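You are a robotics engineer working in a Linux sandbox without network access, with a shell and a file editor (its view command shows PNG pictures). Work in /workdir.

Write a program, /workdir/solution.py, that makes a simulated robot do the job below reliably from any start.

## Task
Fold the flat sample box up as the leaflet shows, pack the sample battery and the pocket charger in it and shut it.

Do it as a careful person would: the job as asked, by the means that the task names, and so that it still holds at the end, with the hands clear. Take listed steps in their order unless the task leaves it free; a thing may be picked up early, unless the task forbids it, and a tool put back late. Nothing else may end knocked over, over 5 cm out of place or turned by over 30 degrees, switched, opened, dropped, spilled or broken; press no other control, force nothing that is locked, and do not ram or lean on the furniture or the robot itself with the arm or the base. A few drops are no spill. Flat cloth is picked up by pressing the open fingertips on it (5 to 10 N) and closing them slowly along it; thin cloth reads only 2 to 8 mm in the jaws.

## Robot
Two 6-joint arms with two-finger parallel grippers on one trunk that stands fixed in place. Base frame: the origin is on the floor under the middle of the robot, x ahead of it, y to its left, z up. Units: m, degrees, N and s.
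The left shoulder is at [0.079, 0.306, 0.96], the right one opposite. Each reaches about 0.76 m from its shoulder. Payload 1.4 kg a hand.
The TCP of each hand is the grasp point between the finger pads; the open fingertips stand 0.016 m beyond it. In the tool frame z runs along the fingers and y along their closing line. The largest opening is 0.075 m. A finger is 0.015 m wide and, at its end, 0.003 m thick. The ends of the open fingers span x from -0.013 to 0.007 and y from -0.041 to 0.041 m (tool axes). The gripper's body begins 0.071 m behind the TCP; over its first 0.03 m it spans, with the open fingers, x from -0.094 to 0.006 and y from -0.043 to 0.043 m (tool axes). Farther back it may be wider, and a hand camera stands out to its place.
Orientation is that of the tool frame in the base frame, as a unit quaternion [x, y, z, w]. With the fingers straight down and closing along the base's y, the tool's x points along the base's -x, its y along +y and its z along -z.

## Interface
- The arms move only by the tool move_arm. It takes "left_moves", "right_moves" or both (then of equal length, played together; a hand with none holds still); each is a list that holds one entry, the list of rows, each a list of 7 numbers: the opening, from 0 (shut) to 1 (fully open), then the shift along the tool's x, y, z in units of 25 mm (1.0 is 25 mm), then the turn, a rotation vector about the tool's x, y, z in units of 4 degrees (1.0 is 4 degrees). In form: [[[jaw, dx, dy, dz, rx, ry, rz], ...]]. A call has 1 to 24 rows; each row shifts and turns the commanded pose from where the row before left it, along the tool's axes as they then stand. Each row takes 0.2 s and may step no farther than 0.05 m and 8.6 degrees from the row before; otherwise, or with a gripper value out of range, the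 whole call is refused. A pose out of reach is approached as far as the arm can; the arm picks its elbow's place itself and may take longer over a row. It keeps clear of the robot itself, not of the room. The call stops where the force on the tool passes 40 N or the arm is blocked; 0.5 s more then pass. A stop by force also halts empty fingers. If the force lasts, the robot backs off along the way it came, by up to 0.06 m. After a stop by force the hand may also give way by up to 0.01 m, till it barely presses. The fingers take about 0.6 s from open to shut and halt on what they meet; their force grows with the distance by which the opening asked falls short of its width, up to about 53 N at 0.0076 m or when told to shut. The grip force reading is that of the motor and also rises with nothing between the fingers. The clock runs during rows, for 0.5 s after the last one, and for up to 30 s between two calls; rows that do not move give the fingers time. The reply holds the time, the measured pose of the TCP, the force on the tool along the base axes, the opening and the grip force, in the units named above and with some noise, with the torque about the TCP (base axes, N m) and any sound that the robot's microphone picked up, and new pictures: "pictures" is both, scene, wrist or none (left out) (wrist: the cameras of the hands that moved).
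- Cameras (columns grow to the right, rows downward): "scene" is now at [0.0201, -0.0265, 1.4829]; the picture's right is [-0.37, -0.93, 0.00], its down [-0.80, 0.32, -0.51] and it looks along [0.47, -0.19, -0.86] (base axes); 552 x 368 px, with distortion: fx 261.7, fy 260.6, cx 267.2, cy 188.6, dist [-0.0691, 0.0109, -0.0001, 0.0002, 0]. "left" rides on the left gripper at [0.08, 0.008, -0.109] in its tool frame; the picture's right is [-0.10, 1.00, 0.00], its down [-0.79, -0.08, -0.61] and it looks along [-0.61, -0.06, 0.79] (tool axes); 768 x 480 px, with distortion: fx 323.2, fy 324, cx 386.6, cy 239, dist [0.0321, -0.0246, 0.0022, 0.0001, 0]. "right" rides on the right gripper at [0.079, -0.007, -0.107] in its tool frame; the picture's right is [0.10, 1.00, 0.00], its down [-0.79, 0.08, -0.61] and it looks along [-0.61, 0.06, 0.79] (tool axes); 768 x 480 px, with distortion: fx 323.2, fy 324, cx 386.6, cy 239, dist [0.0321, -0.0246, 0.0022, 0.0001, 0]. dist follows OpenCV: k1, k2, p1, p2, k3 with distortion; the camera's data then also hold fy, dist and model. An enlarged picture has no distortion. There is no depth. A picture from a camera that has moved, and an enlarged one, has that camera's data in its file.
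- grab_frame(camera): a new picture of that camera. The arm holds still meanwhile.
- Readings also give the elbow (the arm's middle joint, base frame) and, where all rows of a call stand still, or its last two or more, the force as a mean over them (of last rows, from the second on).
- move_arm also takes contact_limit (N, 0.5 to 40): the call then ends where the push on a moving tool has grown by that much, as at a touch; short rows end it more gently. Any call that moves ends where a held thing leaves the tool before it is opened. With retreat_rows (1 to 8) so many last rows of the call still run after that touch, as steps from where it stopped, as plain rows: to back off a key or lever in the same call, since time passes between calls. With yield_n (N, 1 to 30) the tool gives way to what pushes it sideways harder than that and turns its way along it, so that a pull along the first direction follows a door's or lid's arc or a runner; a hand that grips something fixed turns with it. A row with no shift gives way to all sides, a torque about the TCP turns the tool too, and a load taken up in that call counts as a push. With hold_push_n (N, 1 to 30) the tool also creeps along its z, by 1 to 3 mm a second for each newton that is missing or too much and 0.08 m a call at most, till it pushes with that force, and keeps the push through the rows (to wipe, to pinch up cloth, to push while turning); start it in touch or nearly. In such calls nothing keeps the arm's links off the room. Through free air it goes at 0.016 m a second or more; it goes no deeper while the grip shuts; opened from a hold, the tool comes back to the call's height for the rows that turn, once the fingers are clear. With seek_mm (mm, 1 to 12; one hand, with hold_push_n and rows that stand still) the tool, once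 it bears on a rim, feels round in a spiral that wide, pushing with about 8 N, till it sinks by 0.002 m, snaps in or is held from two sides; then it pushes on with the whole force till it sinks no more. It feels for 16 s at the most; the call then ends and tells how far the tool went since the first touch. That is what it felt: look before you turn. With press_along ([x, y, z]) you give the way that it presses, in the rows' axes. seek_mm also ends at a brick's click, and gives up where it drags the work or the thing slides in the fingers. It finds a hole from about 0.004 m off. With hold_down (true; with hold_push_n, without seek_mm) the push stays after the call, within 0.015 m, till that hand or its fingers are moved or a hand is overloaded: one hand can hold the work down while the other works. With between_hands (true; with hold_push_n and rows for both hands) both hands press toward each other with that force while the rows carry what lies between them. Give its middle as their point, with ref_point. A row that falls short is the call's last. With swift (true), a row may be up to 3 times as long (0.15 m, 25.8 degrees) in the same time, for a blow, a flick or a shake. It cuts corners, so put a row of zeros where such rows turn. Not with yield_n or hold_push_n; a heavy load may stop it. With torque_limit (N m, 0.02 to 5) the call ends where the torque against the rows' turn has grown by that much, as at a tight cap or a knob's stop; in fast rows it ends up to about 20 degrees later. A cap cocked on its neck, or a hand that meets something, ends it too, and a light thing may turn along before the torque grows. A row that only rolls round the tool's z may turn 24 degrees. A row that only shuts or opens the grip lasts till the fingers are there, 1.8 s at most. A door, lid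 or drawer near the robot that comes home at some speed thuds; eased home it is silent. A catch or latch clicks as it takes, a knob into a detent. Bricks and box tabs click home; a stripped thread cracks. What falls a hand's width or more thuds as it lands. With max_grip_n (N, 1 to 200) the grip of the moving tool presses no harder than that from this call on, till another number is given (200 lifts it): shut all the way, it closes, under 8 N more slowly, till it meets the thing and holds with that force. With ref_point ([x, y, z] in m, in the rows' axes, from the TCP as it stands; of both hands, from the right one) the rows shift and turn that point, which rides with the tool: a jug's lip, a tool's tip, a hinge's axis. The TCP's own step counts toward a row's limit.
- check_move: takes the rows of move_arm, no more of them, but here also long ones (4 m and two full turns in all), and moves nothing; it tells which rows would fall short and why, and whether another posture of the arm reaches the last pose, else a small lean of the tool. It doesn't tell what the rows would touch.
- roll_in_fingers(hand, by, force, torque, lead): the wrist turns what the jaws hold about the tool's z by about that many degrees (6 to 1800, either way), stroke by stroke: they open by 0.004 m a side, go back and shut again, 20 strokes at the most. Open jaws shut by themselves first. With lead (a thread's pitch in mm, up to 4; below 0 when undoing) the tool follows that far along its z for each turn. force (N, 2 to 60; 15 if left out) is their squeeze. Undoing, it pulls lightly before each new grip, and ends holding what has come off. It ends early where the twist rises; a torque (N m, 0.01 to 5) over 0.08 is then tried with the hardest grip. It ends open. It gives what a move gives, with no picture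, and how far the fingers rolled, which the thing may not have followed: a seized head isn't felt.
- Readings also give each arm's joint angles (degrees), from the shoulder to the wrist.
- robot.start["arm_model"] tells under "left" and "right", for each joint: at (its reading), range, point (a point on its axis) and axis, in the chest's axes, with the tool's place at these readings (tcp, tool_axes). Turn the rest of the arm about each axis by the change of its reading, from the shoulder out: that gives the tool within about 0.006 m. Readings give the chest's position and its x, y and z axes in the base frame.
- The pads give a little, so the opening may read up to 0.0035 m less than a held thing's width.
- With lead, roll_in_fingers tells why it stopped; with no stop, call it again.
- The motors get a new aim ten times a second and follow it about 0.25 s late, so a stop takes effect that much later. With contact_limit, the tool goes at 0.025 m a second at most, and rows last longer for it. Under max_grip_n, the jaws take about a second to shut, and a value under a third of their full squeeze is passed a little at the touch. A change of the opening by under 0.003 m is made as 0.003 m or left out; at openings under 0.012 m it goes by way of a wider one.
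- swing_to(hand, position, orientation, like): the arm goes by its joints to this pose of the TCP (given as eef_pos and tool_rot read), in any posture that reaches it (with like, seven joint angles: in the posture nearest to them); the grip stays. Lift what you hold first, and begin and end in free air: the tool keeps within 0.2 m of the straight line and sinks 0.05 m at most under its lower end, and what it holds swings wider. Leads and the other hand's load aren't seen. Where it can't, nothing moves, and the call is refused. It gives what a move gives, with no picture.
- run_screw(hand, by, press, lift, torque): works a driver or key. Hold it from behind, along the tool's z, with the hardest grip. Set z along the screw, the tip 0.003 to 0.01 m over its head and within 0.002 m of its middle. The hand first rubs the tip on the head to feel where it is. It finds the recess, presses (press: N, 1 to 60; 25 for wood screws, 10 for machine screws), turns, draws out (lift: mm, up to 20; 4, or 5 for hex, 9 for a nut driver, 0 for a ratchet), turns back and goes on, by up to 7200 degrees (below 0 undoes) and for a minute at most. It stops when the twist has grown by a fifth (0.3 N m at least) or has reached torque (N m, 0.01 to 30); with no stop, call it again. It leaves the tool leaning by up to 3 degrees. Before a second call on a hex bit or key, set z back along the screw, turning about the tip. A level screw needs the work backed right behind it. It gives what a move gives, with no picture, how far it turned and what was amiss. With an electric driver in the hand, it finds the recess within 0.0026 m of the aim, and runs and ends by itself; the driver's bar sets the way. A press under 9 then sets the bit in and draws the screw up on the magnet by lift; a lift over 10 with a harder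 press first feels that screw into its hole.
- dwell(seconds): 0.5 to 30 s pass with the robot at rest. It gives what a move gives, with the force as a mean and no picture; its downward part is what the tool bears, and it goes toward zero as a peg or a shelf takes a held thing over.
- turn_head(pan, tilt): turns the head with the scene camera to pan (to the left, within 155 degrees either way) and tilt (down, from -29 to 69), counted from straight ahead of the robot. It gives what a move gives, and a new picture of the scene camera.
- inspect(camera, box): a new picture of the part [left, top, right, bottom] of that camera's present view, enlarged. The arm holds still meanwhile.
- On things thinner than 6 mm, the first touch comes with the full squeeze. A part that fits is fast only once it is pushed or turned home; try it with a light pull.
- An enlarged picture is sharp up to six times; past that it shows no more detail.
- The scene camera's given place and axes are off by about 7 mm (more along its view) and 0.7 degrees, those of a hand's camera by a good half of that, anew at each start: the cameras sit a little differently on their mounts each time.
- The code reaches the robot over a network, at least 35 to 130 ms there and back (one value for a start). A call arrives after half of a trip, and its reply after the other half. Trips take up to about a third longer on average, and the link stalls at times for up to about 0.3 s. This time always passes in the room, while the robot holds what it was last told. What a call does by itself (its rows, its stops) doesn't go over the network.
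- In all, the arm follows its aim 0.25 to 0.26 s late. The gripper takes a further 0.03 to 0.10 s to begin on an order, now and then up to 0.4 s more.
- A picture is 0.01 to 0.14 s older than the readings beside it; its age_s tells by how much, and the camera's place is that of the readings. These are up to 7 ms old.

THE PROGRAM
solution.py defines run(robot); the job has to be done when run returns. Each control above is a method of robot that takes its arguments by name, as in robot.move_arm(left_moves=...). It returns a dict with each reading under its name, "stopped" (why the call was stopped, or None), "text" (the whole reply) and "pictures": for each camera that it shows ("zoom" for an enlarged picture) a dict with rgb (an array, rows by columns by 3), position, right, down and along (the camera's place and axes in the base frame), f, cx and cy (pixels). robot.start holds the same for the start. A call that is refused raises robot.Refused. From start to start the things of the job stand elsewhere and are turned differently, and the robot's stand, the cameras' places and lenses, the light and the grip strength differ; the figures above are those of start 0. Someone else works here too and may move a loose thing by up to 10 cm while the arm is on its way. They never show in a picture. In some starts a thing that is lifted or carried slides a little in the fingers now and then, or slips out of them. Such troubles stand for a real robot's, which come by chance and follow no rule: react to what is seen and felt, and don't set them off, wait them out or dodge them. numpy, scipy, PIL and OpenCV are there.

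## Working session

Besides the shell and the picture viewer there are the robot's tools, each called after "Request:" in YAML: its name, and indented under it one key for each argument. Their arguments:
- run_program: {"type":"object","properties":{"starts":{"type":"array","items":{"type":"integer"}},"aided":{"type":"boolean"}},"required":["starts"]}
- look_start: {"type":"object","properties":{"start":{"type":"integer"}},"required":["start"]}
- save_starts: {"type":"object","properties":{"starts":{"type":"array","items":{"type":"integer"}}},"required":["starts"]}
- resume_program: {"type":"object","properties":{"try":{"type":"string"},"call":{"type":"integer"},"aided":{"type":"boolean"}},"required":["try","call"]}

Start 0 reads:
t: 0.0
left_eef_pos: [0.3006, 0.3974, 0.9534]
left_tool_rot: [-0.002, 1.0, 0.006, 0.001]
left_contact_force: [-0.5, 0.2, 0.4]
left_torque: [0.02, 0.0, -0.03]
left_grip_width: 0.075
left_finger_force: 0.0
left_joint angles: [-18.6, 6.3, 0.0, 103.9, 69.5, 90.6, -18.4]
left_elbow: [0.1061, 0.316, 1.2219]
right_eef_pos: [0.208, -0.517, 0.9914]
right_tool_rot: [-0.001, 1.0, -0.005, 0.005]
right_contact_force: [-0.3, -0.1, 0.2]
right_torque: [-0.02, 0.0, -0.06]
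right_grip_width: 0.075
right_finger_force: 0.0
right_joint angles: [-48.5, 3.0, 0.0, 98.8, 77.3, 90.0, -48.6]
right_elbow: [0.082, -0.325, 1.224]
chest position: [-0.0001, -0.0001, 0.9599]
chest axes: [[1.0, 0.0, 0.0], [0.0, 1.0, 0.0], [0.0, 0.0, 1.0]]
head pan, tilt: [-21.9, 59.6]
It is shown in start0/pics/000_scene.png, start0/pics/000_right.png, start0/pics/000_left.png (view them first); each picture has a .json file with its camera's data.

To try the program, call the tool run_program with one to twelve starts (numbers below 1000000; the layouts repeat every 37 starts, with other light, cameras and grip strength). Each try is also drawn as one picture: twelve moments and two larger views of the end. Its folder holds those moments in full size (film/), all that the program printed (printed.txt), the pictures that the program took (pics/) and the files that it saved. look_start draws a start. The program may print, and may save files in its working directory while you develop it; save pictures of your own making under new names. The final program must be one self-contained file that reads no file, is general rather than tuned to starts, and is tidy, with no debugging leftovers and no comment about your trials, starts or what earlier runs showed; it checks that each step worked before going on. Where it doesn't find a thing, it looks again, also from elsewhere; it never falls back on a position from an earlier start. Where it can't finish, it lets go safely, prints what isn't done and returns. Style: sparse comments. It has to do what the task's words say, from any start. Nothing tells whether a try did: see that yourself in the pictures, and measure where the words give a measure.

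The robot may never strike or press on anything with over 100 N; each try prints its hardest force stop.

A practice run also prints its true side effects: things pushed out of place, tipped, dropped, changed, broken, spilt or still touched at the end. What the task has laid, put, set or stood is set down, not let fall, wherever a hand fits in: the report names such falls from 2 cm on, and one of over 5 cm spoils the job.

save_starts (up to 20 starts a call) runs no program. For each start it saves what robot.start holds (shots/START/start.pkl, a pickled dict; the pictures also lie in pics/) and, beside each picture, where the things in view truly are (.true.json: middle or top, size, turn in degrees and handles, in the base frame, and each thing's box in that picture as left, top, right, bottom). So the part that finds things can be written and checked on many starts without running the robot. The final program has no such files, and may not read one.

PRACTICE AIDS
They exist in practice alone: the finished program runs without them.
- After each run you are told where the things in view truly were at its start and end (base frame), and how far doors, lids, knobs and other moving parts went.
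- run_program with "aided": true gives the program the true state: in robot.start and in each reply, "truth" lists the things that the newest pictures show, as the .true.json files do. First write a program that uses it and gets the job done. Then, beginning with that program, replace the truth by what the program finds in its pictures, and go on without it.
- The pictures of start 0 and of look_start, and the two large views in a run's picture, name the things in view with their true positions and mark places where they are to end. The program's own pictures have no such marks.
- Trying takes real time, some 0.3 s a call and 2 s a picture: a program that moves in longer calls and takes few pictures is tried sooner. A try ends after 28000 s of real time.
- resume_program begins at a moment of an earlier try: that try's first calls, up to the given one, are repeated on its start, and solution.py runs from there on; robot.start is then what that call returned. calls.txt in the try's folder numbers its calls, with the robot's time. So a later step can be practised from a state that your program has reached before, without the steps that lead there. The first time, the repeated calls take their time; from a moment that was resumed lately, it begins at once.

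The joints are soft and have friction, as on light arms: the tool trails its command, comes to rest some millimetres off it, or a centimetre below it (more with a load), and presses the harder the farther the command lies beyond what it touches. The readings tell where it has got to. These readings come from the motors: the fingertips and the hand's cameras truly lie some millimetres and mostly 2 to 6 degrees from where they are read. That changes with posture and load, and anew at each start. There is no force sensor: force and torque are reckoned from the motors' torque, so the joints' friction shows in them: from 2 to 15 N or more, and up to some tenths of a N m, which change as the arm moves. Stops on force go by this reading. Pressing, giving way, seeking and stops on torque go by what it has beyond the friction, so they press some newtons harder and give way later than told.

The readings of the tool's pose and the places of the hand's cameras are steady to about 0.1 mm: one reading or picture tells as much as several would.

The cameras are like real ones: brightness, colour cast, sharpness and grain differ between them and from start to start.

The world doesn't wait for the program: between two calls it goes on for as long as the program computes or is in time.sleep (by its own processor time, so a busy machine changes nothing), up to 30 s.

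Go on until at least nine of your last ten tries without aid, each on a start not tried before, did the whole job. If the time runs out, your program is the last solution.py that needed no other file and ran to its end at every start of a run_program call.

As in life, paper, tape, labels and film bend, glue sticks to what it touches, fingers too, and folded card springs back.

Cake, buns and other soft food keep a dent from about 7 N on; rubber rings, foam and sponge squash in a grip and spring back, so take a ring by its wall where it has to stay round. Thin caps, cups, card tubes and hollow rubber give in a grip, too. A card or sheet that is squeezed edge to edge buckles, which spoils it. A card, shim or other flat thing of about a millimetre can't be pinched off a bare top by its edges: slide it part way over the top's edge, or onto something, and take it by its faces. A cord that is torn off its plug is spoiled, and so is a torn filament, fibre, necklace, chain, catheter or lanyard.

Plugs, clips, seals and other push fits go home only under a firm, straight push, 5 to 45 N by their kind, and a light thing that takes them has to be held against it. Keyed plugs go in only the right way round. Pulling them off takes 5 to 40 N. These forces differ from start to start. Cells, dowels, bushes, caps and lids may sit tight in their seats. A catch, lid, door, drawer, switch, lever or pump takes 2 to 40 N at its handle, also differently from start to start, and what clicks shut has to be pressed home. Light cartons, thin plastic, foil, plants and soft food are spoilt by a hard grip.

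```bash
cd /workdir; ls -laR . | head -50; cat start0/pics/*.json; nproc; free -g; python3 -V; pip list 2>/dev/null
```

```text
.:
total 16
drwxr-xr-x  4 agent agent 4096 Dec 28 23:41 .
drwxr-xr-x 22 root  root  4096 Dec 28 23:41 ..
drwxr-xr-x  2 agent agent 4096 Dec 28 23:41 pics
drwxr-xr-x  3 agent agent 4096 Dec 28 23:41 start0

./pics:
total 8
drwxr-xr-x 2 agent agent 4096 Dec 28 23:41 .
drwxr-xr-x 4 agent agent 4096 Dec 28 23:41 ..

./start0:
total 12
drwxr-xr-x 3 agent agent 4096 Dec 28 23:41 .
drwxr-xr-x 4 agent agent 4096 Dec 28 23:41 ..
drwxr-xr-x 2 agent agent 4096 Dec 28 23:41 pics

./start0/pics:
total 1256
drwxr-xr-x 2 agent agent   4096 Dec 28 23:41 .
drwxr-xr-x 3 agent agent   4096 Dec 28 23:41 ..
-rw-r--r-- 1 agent agent    276 Jan  1  1970 000_left.json
-rw-r--r-- 1 agent agent 494327 Jan  1  1970 000_left.png
-rw-r--r-- 1 agent agent    276 Jan  1  1970 000_right.json
-rw-r--r-- 1 agent agent 499397 Jan  1  1970 000_right.png
-rw-r--r-- 1 agent agent    278 Jan  1  1970 000_scene.json
-rw-r--r-- 1 agent agent 267900 Jan  1  1970 000_scene.png
{"position": [0.2208, 0.403, 1.0625], "right": [0.0934, 0.9956, 0.0121], "down": [0.7867, -0.0813, 0.6119], "along": [0.6102, -0.0477, -0.7908], "f": 323.2, "cx": 386.6, "cy": 239.0, "fy": 324.0, "dist": [0.0321, -0.0246, 0.0022, 0.0001, 0], "model": "radial", "age_s": 0.026}{"position": [0.1284, -0.5238, 1.0979], "right": [-0.0993, 0.995, -0.0118], "down": [0.7806, 0.0852, 0.6192], "along": [0.6172, 0.0522, -0.7852], "f": 323.2, "cx": 386.6, "cy": 239.0, "fy": 324.0, "dist": [0.0321, -0.0246, 0.0022, 0.0001, 0], "model": "radial", "age_s": 0.04}{"position": [0.0201, -0.0265, 1.4829], "right": [-0.3725, -0.928, 0.0], "down": [-0.8007, 0.3214, -0.5054], "along": [0.4691, -0.1883, -0.8629], "f": 261.7, "cx": 267.2,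 "cy": 188.6, "fy": 260.6, "dist": [-0.0691, 0.0109, -0.0001, 0.0002, 0], "model": "radial", "age_s": 0.033}2
               total        used        free      shared  buff/cache   available
Mem:               3           0           3           0           0           3
Swap:              0           0           0
Python 3.13.15
```

View /workdir/start0/pics/000_scene.png

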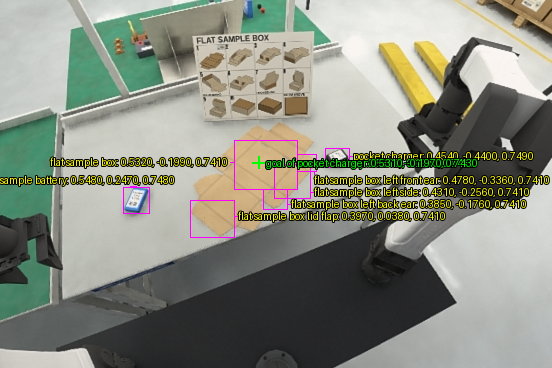

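View /workdir/start0/pics/000_right.png

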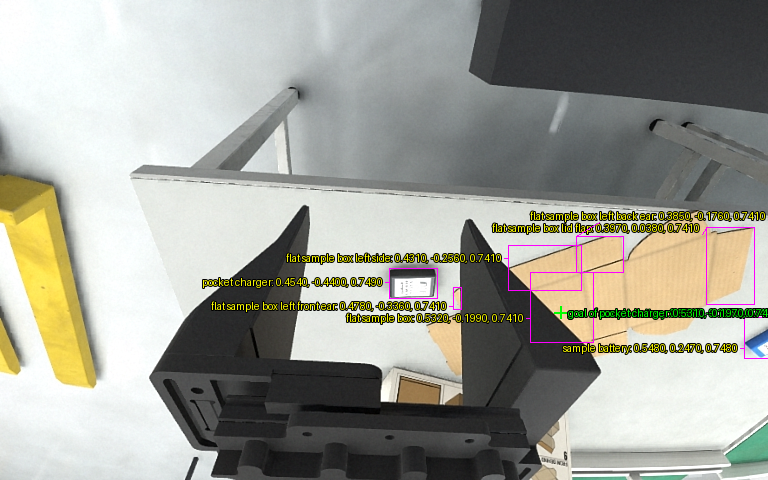

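View /workdir/start0/pics/000_left.png

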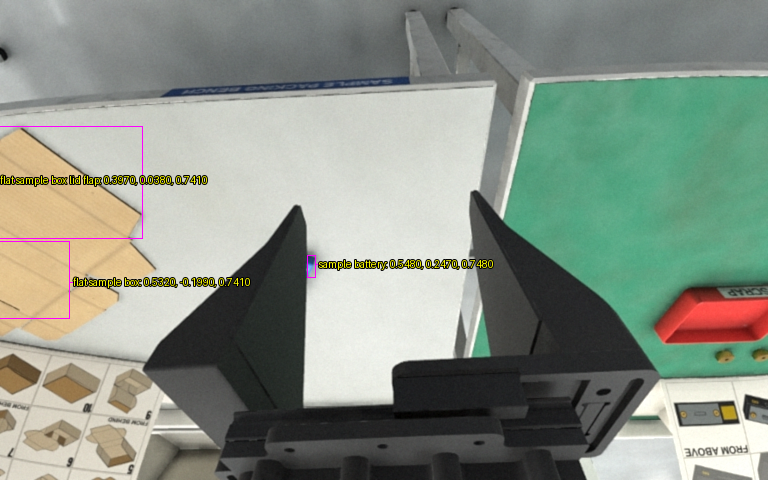

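Request:
save_starts:
  starts: [0,1,2,3,4,5,6,7,8,9,10,11,12,13,14,15,16,17,18,19]

```text
shots/0: start.pkl, pics/000_scene.true.json, pics/000_right.true.json, pics/000_left.true.json
shots/1: start.pkl, pics/000_scene.true.json, pics/000_right.true.json, pics/000_left.true.json
shots/2: start.pkl, pics/000_scene.true.json, pics/000_right.true.json, pics/000_left.true.json
shots/3: start.pkl, pics/000_scene.true.json, pics/000_right.true.json, pics/000_left.true.json
shots/4: start.pkl, pics/000_scene.true.json, pics/000_right.true.json, pics/000_left.true.json
shots/5: start.pkl, pics/000_scene.true.json, pics/000_right.true.json, pics/000_left.true.json
shots/6: start.pkl, pics/000_scene.true.json, pics/000_right.true.json, pics/000_left.true.json
shots/7: start.pkl, pics/000_scene.true.json, pics/000_right.true.json, pics/000_left.true.json
shots/8: start.pkl, pics/000_scene.true.json, pics/000_right.true.json, pics/000_left.true.json
shots/9: start.pkl, pics/000_scene.true.json, pics/000_right.true.json, pics/000_left.true.json
shots/10: start.pkl, pics/000_scene.true.json, pics/000_right.true.json, pics/000_left.true.json
shots/11: start.pkl, pics/000_scene.true.json, pics/000_right.true.json, pics/000_left.true.json
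shots/12: start.pkl, pics/000_scene.true.json, pics/000_right.true.json, pics/000_left.true.json
shots/13: start.pkl, pics/000_scene.true.json, pics/000_right.true.json, pics/000_left.true.json
shots/14: start.pkl, pics/000_scene.true.json, pics/000_right.true.json, pics/000_left.true.json
shots/15: start.pkl, pics/000_scene.true.json, pics/000_right.true.json, pics/000_left.true.json
shots/16: start.pkl, pics/000_scene.true.json, pics/000_right.true.json, pics/000_left.true.json
shots/17: start.pkl, pics/000_scene.true.json, pics/000_right.true.json, pics/000_left.true.json
shots/18: start.pkl, pics/000_scene.true.json, pics/000_right.true.json, pics/000_left.true.json
shots/19: start.pkl, pics/000_scene.true.json, pics/000_right.true.json, pics/000_left.true.json
```

```bash
cd /workdir; cat > solution.py <<'E'
import numpy as np, pprint
from PIL import Image
def run(robot):
    s=robot.start
    pprint.pprint({k:v for k,v in s.items() if k!='pictures'})
    r=robot.inspect(camera='scene',box=[185,25,325,130])
    print(r['text'])
    r=robot.inspect(camera='scene',box=[175,115,365,245])
    for b in ([190,28,260,80],[250,28,320,80],[190,75,260,127],[250,75,320,127]):
        r=robot.inspect(camera='scene',box=b)
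    print({k:v for k,v in r['pictures']['zoom'].items() if k!='rgb'})
E
python3 -c "import numpy, scipy, cv2, PIL; print(numpy.__version__, scipy.__version__, cv2.__version__, PIL.__version__)"; python3 -c "import mujoco" ; python3 -c "import matplotlib"
```

```text
2.3.5 1.16.1 4.12.0 12.3.0Traceback (most recent call last):
  File "<string>", line 1, in <module>
    import matplotlib
ModuleNotFoundError: No module named 'matplotlib'
```

Request:
run_program:
  starts: [0]
  aided: true

```text
start 0: the program ran to its end; ended at 0 s after 6 calls; force stops 0; side effects: none; picture: runs/002_start0/film.png
truly, at the start (base frame, m): flat sample box middle [0.532, -0.199, 0.741], turned 30.0 degrees; sample battery middle [0.548, 0.247, 0.748], turned -120.0 degrees; flat sample box inside top [0.531, -0.197, 0.743], turned 30.0 degrees; pocket charger middle [0.454, -0.44, 0.749], turned -175.0 degrees; flat sample box left front ear middle [0.478, -0.336, 0.741], turned to -0.0 degrees (shut 90.0, open 0.0); flat sample box left side middle [0.431, -0.256, 0.741], turned to -0.0 degrees (shut 90.0, open 0.0); flat sample box lid flap middle [0.397, 0.038, 0.741], turned to -0.0 degrees (shut 90.0, open 0.0); flat sample box left back ear middle [0.385, -0.176, 0.741], turned to 0.0 degrees (shut 90.0, open 0.0)
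truly, at the end (base frame, m): flat sample box middle [0.532, -0.199, 0.741], turned 30.0 degrees; sample battery middle [0.548, 0.247, 0.748], turned -120.0 degrees; flat sample box inside top [0.531, -0.197, 0.743], turned 30.0 degrees; pocket charger middle [0.454, -0.44, 0.749], turned -175.0 degrees; flat sample box left front ear middle [0.478, -0.336, 0.741], turned to -0.0 degrees (shut 90.0, open 0.0); flat sample box left side middle [0.431, -0.256, 0.741], turned to -0.0 degrees (shut 90.0, open 0.0); flat sample box lid flap middle [0.397, 0.038, 0.741], turned to -0.0 degrees (shut 90.0, open 0.0); flat sample box left back ear middle [0.385, -0.176, 0.741], turned to 0.0 degrees (shut 90.0, open 0.0)
truly, parts that move: flat sample box left front ear turns from 90 (shut) to 0 (open) degrees: -0 at the start, -0 to -0 on the way, -0 at the end; flat sample box left side turns from 90 (shut) to 0 (open) degrees: -0 at the start, -0 to -0 on the way, -0 at the end; flat sample box lid flap turns from 90 (shut) to 0 (open) degrees: -0 at the start, -0 to -0 on the way, -0 at the end; flat sample box left back ear turns from 90 (shut) to 0 (open) degrees: 0 at the start, 0 to 0 on the way, 0 at the end
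     'chest position: [-0.0001, -0.0001, 0.9599]\n'
         'chest axes: [[1.0, 0.0, 0.0], [0.0, 1.0, 0.0], [0.0, 0.0, 1.0]]\n'
         'head pan, tilt: [-21.9, 59.6]',
 'truth': [{'centre': [0.532, -0.199, 0.741],
            'foot_top_z': [0.74, 0.743],
            'name': 'flat sample box',
            'size': [0.173, 0.133, 0.003],
            'tilt': 0,
            'yaw': 30.0},
           {'centre': [0.548, 0.247, 0.748],
            'foot_top_z': [0.74, 0.757],
            'name': 'sample battery',
            'size': [0.05, 0.085, 0.017],
            'tilt': 0,
            'yaw': -120.0},
           {'name': 'flat sample box inside',
            'size': [0.146, 0.096],
            'top': [0.531, -0.197, 0.743],
            'yaw': 30.0},
           {'centre': [0.454, -0.44, 0.749],
            'foot_top_z': [0.74, 0.758],
            'name': 'pocket charger',
            'size': [0.044, 0.068, 0.018],
            'tilt': 0,
            'yaw': -175.0},
           {'axis': [-0.87, -0.5, 0.0],
            'centre': [0.478, -0.336, 0.741],
            'handles': [[0.499, -0.35, 0.741]],
            'moves': 'turns',
            'name': 'flat sample box left front ear',
            'now': -0.0,
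            'pivot': [0.462, -0.311, 0.741],
            'shut_open': [90.0, 0.0]},
           {'axis': [-0.5, 0.87, 0.0],
            'centre': [0.431, -0.256, 0.741],
            'moves': 'turns',
            'name': 'flat sample box left side',
            'now': -0.0,
            'pivot': [0.457, -0.242, 0.741],
            'shut_open': [90.0, 0.0]},
           {'axis': [0.87, 0.5, 0.0],
            'centre': [0.397, 0.038, 0.741],
            'handles': [[0.388, 0.053, 0.741]],
            'moves': 'turns',
            'name': 'flat sample box lid flap',
            'now': -0.0,
            'pivot': [0.409, 0.016, 0.741],
            'shut_open': [90.0, 0.0]},
           {'axis': [0.87, 0.5, 0.0],
            'centre': [0.385, -0.176, 0.741],
            'handles': [[0.384, -0.15, 0.741]],
            'moves': 'turns',
            'name': 'flat sample box left back ear',
            'now': 0.0,
            'pivot': [0.399, -0.202, 0.741],
            'shut_open': [90.0, 0.0]}]}
3.36 times; it has an f, cx and cy of its own
{'position': array([ 0.0201, -0.0265,  1.4829]), 'right': array([-0.3725, -0.928 ,  0.    ]), 'down': array([-0.8007,  0.3214, -0.5054]), 'along': array([ 0.4691, -0.1883, -0.8629]), 'f': 1808.9, 'cx': 150.7, 'cy': 801.3, 'age_s': 0.033}
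```

```bash
cd /workdir; ls -R runs; cat runs/002_start0/printed.txt | head -250; cat runs/002_start0/calls.txt; python3 -c "import mujoco; print(mujoco.__version__)"
```

```text
runs:
002_start0

runs/002_start0:
calls.txt
film
film.png
pics
printed.txt
solution.py

runs/002_start0/film:
00_0s.png
01_0s.png
02_0s.png
03_0s.png
04_0s.png
05_0s.png
06_0s.png
07_0s.png
08_0s.png
09_0s.png
10_0s.png
11_0s.png

runs/002_start0/pics:
000_left.json
000_left.png
000_right.json
000_right.png
000_scene.json
000_scene.png
001_zoom.json
001_zoom.png
002_zoom.json
002_zoom.png
003_zoom.json
003_zoom.png
004_zoom.json
004_zoom.png
005_zoom.json
005_zoom.png
006_zoom.json
006_zoom.png
{'arm_model': {'left': {'at': [-18.61, 6.3, 0.0, 103.95, 69.45, 90.61, -18.43],
                        'axis': [[0.0, 0.0, -1.0],
                                 [-0.3191, 0.9477, 0.0],
                                 [0.0, 0.0, 0.0],
                                 [-0.3191, 0.9477, 0.0],
                                 [-0.3191, 0.9477, 0.0],
                                 [0.9477, 0.3191, 0.0053],
                                 [-0.0016, -0.0118, 0.9999]],
                        'point': [[0.06, 0.3, -0.0409],
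                                  [0.079, 0.3064, 0.0],
                                  [0.079, 0.3064, 0.0],
                                  [0.1064, 0.3156, 0.2624],
                                  [0.3439, 0.3956, 0.2339],
                                  [0.3817, 0.4083, 0.1601],
                                  [0.3444, 0.3962, 0.1246]],
                        'range': [[-148.0, 173.0],
                                  [-88.0, 118.0],
                                  [0.0, 0.0],
                                  [2.0, 175.0],
                                  [-88.0, 88.0],
                                  [2.0, 178.0],
                                  [-118.0, 118.0]],
                        'slides': [False,
                                   False,
                                   False,
                                   False,
                                   False,
                                   False,
                                   False],
                        'tcp': [0.3006, 0.3976, -0.0065],
                        'tool_axes': [[-1.0, -0.0032, -0.0016],
                                      [-0.0033, 0.9999, 0.0118],
                                      [0.0016, 0.0118, -0.9999]]},
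               'right': {'at': [-48.51, 3.01, 0.0, 98.83, 77.28, 89.96, -48.56],
                         'axis': [[0.0, 0.0, 1.0],
                                  [0.7491, 0.6625, 0.0],
                                  [0.0, 0.0, 0.0],
                                  [0.7491, 0.6625, 0.0],
                                  [0.7491, 0.6625, 0.0],
                                  [-0.6624, 0.749, -0.0155],
                                  [0.0108, -0.0111, -0.9999]],
                         'point': [[0.06, -0.3, -0.0409],
                                   [0.0733, -0.315, 0.0],
                                   [0.0733, -0.315, 0.0],
                                   [0.0824, -0.3253, 0.2636],
                                   [0.2495, -0.5142, 0.2721],
                                   [0.2764, -0.5447, 0.1987],
                                   [0.2506, -0.5155, 0.1628]],
                         'range': [[-148.0, 173.0],
                                   [-88.0, 118.0],
                                   [0.0, 0.0],
                                   [2.0, 175.0],
                                   [-88.0, 88.0],
                                   [2.0, 178.0],
                                   [-118.0, 118.0]],
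                         'slides': [False,
                                    False,
                                    False,
                                    False,
                                    False,
                                    False,
                                    False],
                         'tcp': [0.208, -0.517, 0.0314],
                         'tool_axes': [[-0.9999, -0.0009, -0.0108],
                                       [-0.0008, 0.9999, -0.0111],
                                       [0.0108, -0.0111, -0.9999]]}},
 'chest axes': [[1.0, 0.0, 0.0], [0.0, 1.0, 0.0], [0.0, 0.0, 1.0]],
 'chest position': [-0.0001, -0.0001, 0.9599],
 'head pan, tilt': [-21.9, 59.6],
 'left_contact_force': [-0.5, 0.2, 0.4],
 'left_eef_pos': [0.3006, 0.3974, 0.9534],
 'left_elbow': [0.1061, 0.316, 1.2219],
 'left_finger_force': 0.0,
 'left_grip_width': 0.075,
 'left_joint angles': [-18.6, 6.3, 0.0, 103.9, 69.5, 90.6, -18.4],
 'left_tool_rot': [-0.002, 1.0, 0.006, 0.001],
 'left_torque': [0.02, 0.0, -0.03],
 'right_contact_force': [-0.3, -0.1, 0.2],
 'right_eef_pos': [0.208, -0.517, 0.9914],
 'right_elbow': [0.082, -0.325, 1.224],
 'right_finger_force': 0.0,
 'right_grip_width': 0.075,
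 'right_joint angles': [-48.5, 3.0, 0.0, 98.8, 77.3, 90.0, -48.6],
 'right_tool_rot': [-0.001, 1.0, -0.005, 0.005],
 'right_torque': [-0.02, 0.0, -0.06],
 'stopped': None,
 't': 0.0,
 'text': 't: 0.0\n'
         'left_eef_pos: [0.3006, 0.3974, 0.9534]\n'
         'left_tool_rot: [-0.002, 1.0, 0.006, 0.001]\n'
         'left_contact_force: [-0.5, 0.2, 0.4]\n'
         'left_torque: [0.02, 0.0, -0.03]\n'
         'left_grip_width: 0.075\n'
         'left_finger_force: 0.0\n'
         'left_joint angles: [-18.6, 6.3, 0.0, 103.9, 69.5, 90.6, -18.4]\n'
         'left_elbow: [0.1061, 0.316, 1.2219]\n'
         'right_eef_pos: [0.208, -0.517, 0.9914]\n'
         'right_tool_rot: [-0.001, 1.0, -0.005, 0.005]\n'
         'right_contact_force: [-0.3, -0.1, 0.2]\n'
         'right_torque: [-0.02, 0.0, -0.06]\n'
         'right_grip_width: 0.075\n'
         'right_finger_force: 0.0\n'
         'right_joint angles: [-48.5, 3.0, 0.0, 98.8, 77.3, 90.0, -48.6]\n'
         'right_elbow: [0.082, -0.325, 1.224]\n'
         'chest position: [-0.0001, -0.0001, 0.9599]\n'
         'chest axes: [[1.0, 0.0, 0.0], [0.0, 1.0, 0.0], [0.0, 0.0, 1.0]]\n'
         'head pan, tilt: [-21.9, 59.6]',
 'truth': [{'centre': [0.532, -0.199, 0.741],
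            'foot_top_z': [0.74, 0.743],
            'name': 'flat sample box',
            'size': [0.173, 0.133, 0.003],
            'tilt': 0,
            'yaw': 30.0},
           {'centre': [0.548, 0.247, 0.748],
            'foot_top_z': [0.74, 0.757],
            'name': 'sample battery',
            'size': [0.05, 0.085, 0.017],
            'tilt': 0,
            'yaw': -120.0},
           {'name': 'flat sample box inside',
            'size': [0.146, 0.096],
            'top': [0.531, -0.197, 0.743],
            'yaw': 30.0},
           {'centre': [0.454, -0.44, 0.749],
            'foot_top_z': [0.74, 0.758],
            'name': 'pocket charger',
            'size': [0.044, 0.068, 0.018],
            'tilt': 0,
            'yaw': -175.0},
           {'axis': [-0.87, -0.5, 0.0],
            'centre': [0.478, -0.336, 0.741],
            'handles': [[0.499, -0.35, 0.741]],
            'moves': 'turns',
            'name': 'flat sample box left front ear',
            'now': -0.0,
            'pivot': [0.462, -0.311, 0.741],
            'shut_open': [90.0, 0.0]},
           {'axis': [-0.5, 0.87, 0.0],
            'centre': [0.431, -0.256, 0.741],
            'moves': 'turns',
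            'name': 'flat sample box left side',
            'now': -0.0,
            'pivot': [0.457, -0.242, 0.741],
            'shut_open': [90.0, 0.0]},
           {'axis': [0.87, 0.5, 0.0],
            'centre': [0.397, 0.038, 0.741],
            'handles': [[0.388, 0.053, 0.741]],
            'moves': 'turns',
            'name': 'flat sample box lid flap',
            'now': -0.0,
            'pivot': [0.409, 0.016, 0.741],
            'shut_open': [90.0, 0.0]},
           {'axis': [0.87, 0.5, 0.0],
            'centre': [0.385, -0.176, 0.741],
            'handles': [[0.384, -0.15, 0.741]],
            'moves': 'turns',
            'name': 'flat sample box left back ear',
            'now': 0.0,
            'pivot': [0.399, -0.202, 0.741],
            'shut_open': [90.0, 0.0]}]}
3.36 times; it has an f, cx and cy of its own
{'position': array([ 0.0201, -0.0265,  1.4829]), 'right': array([-0.3725, -0.928 ,  0.    ]), 'down': array([-0.8007,  0.3214, -0.5054]), 'along': array([ 0.4691, -0.1883, -0.8629]), 'f': 1808.9, 'cx': 150.7, 'cy': 801.3, 'age_s': 0.033}
1 0.1 s inspect
2 0.1 s inspect
3 0.1 s inspect
4 0.2 s inspect
5 0.2 s inspect
6 0.3 s inspect
3.10.0
```

View /workdir/runs/002_start0/pics/001_zoom.png

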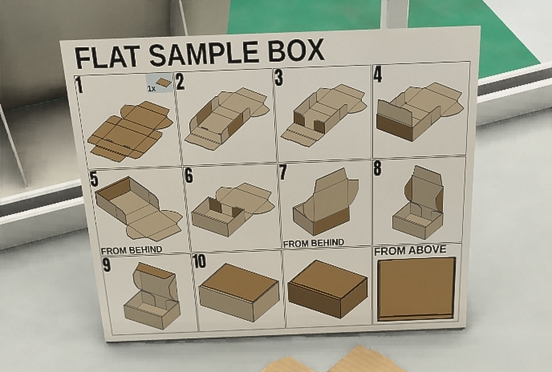

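View /workdir/runs/002_start0/pics/002_zoom.png

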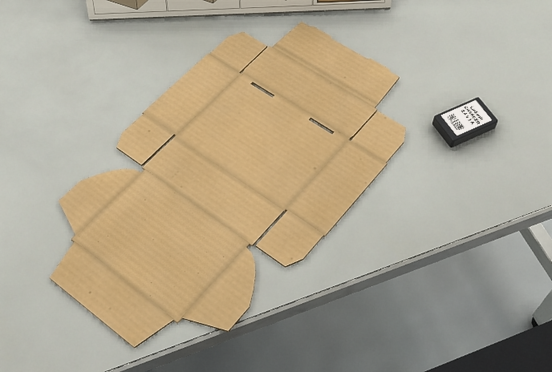

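View /workdir/runs/002_start0/film.png

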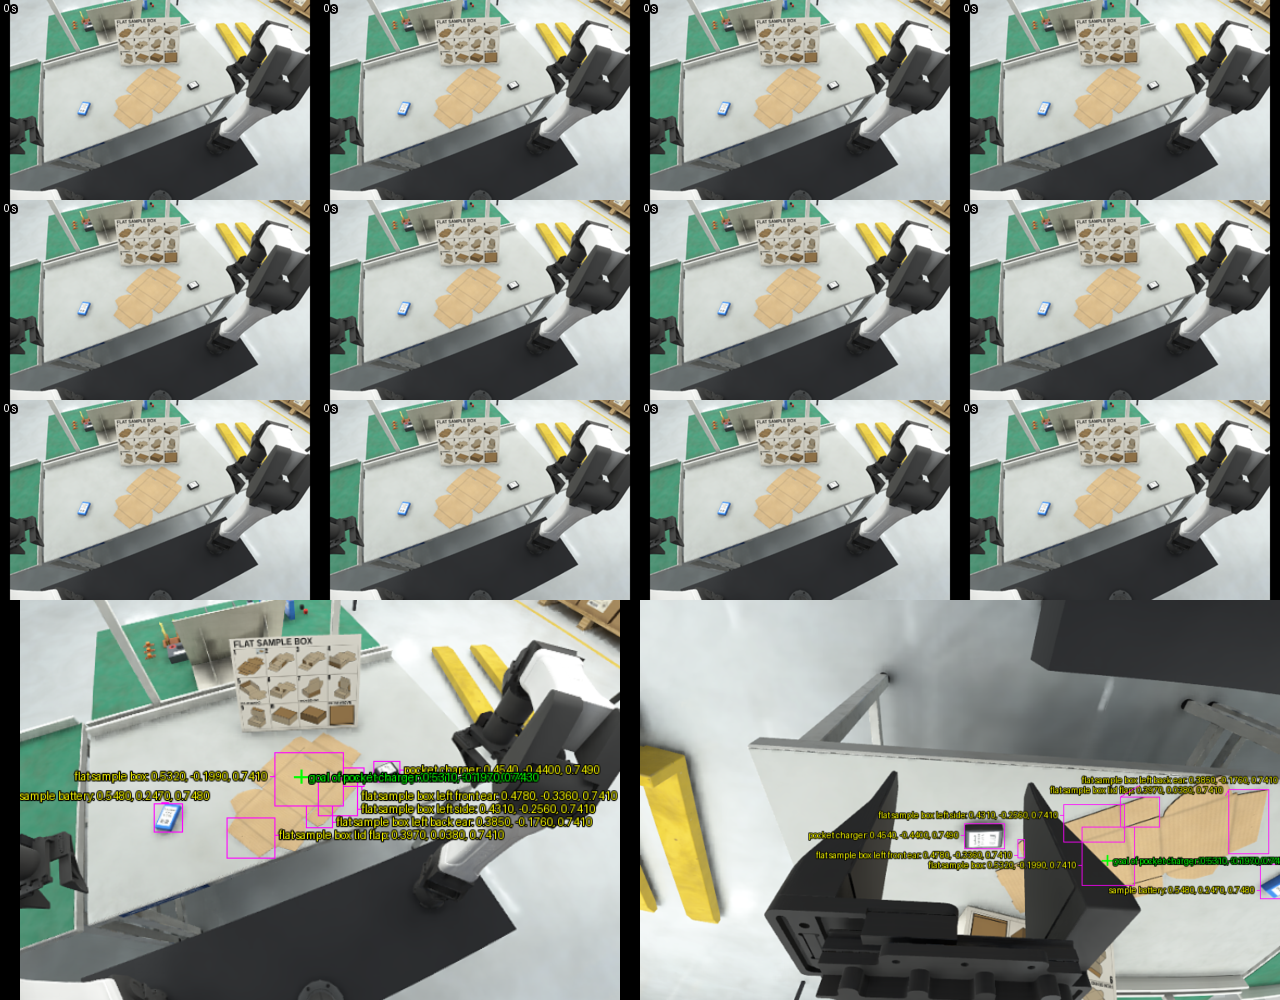

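```bash
cd /workdir; python3 -c "
from PIL import Image
ims=[Image.open(f'runs/002_start0/pics/00{i}_zoom.png') for i in (3,4,5,6)]
print([i.size for i in ims])
W,H=ims[0].size
o=Image.new('RGB',(W*2,H*2))
for k,i in enumerate(ims): o.paste(i,((k%2)*W,(k//2)*H))
o=o.resize((int(W*3),int(H*3)),Image.LANCZOS)
o.save('pics/leaf.png')
o=Image.new('RGB',(552*4,368*5))
for k in range(20): o.paste(Image.open(f'shots/{k}/pics/000_scene.png'),((k%4)*552,(k//4)*368))
o.save('pics/all.png')
"; cat shots/1/pics/000_scene.true.json
```

```text
[(552, 372), (552, 372), (552, 372), (552, 372)]
{"time_s": 0.0, "things": [{"name": "flat sample box", "centre": [0.511, -0.093, 0.741], "size": [0.173, 0.133, 0.003], "yaw": -5.0, "tilt": 0, "foot_top_z": [0.74, 0.743], "box": [282, 157, 323, 203]}, {"name": "sample battery", "centre": [0.401, 0.304, 0.748], "size": [0.05, 0.085, 0.017], "yaw": -94.0, "tilt": 0, "foot_top_z": [0.74, 0.757], "box": [176, 188, 197, 212]}, {"name": "flat sample box inside", "top": [0.511, -0.091, 0.743], "size": [0.146, 0.096], "yaw": -5.0}, {"name": "pocket charger", "centre": [0.655, -0.461, 0.749], "size": [0.044, 0.068, 0.018], "yaw": 29.0, "tilt": 0, "foot_top_z": [0.74, 0.758], "box": [387, 143, 409, 159]}, {"name": "flat sample box left lid wing", "centre": [0.425, 0.105, 0.741], "handles": [[0.406, 0.121, 0.741]], "moves": "turns", "axis": [0.09, 1.0, 0.0], "pivot": [0.446, 0.1, 0.741], "now": 0.0, "shut_open": [90.0, 0.0], "box": [232, 190, 264, 205]}, {"name": "flat sample box left back ear", "centre": [0.404, 0.01, 0.741], "handles": [[0.418, 0.031, 0.741]], "moves": "turns", "axis": [1.0, -0.09, 0.0], "pivot": [0.401, -0.019, 0.741], "now": 0.0, "shut_open": [90.0, 0.0], "box": [264, 196, 283, 213]}, {"name": "flat sample box left side", "centre": [0.396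, -0.082, 0.741], "moves": "turns", "axis": [0.09, 1.0, 0.0], "pivot": [0.425, -0.085, 0.741], "now": -0.0, "shut_open": [90.0, 0.0], "box": [281, 198, 321, 218]}, {"name": "flat sample box lid", "centre": [0.528, 0.092, 0.741], "moves": "turns", "axis": [1.0, -0.09, 0.0], "pivot": [0.522, 0.031, 0.741], "now": -0.0, "shut_open": [90.0, 0.0], "box": [230, 156, 273, 194]}, {"name": "flat sample box back wall", "centre": [0.52, 0.002, 0.741], "moves": "turns", "axis": [1.0, -0.09, 0.0], "pivot": [0.517, -0.027, 0.741], "now": -0.0, "shut_open": [90.0, 0.0], "box": [265, 156, 288, 198]}, {"name": "flat sample box lid flap", "centre": [0.536, 0.178, 0.741], "handles": [[0.537, 0.195, 0.741]], "moves": "turns", "axis": [1.0, -0.09, 0.0], "pivot": [0.534, 0.153, 0.741], "now": -0.0, "shut_open": [90.0, 0.0], "box": [224, 178, 233, 189]}, {"name": "flat sample box left front ear", "centre": [0.387, -0.175, 0.741], "handles": [[0.396, -0.198, 0.741]], "moves": "turns", "axis": [-1.0, 0.09, 0.0], "pivot": [0.389, -0.145, 0.741], "now": -0.0, "shut_open": [90.0, 0.0], "box": [320, 203, 339, 220]}, {"name": "flat sample box right lid wing", "centre": [0.631, 0.086, 0.741], "handles": [[0.653, 0.098, 0.741]], "moves": "turns", "axis": [-0.09, -1.0, 0.0], "pivot": [0.61, 0.085, 0.741], "now": 0.0, "shut_open": [90.0, 0.0], "box": [249, 144, 271, 156]}, {"name": "flat sample box right back ear", "centre": [0.634, -0.012, 0.741], "handles": [[0.632, 0.011, 0.741]], "moves": "turns", "axis": [1.0, -0.09, 0.0], "pivot": [0.632, -0.041, 0.741], "now": 0.0, "shut_open": [90.0, 0.0], "box": [273, 145, 290, 157]}, {"name": "flat sample box front wall", "centre": [0.502, -0.189, 0.741], "moves": "turns", "axis": [-1.0, 0.09, 0.0], "pivot": [0.505, -0.159, 0.741], "now": -0.0, "shut_open": [90.0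, 0.0], "box": [321, 162, 339, 205]}, {"name": "flat sample box right side", "centre": [0.626, -0.104, 0.741], "moves": "turns", "axis": [-0.09, -1.0, 0.0], "pivot": [0.597, -0.101, 0.741], "now": -0.0, "shut_open": [90.0, 0.0], "box": [288, 146, 323, 162]}, {"name": "flat sample box wall top", "centre": [0.499, -0.221, 0.741], "moves": "turns", "axis": [-1.0, 0.09, 0.0], "pivot": [0.499, -0.217, 0.741], "now": -0.0, "shut_open": [90.0, 0.0], "box": [339, 164, 341, 204]}]}
```

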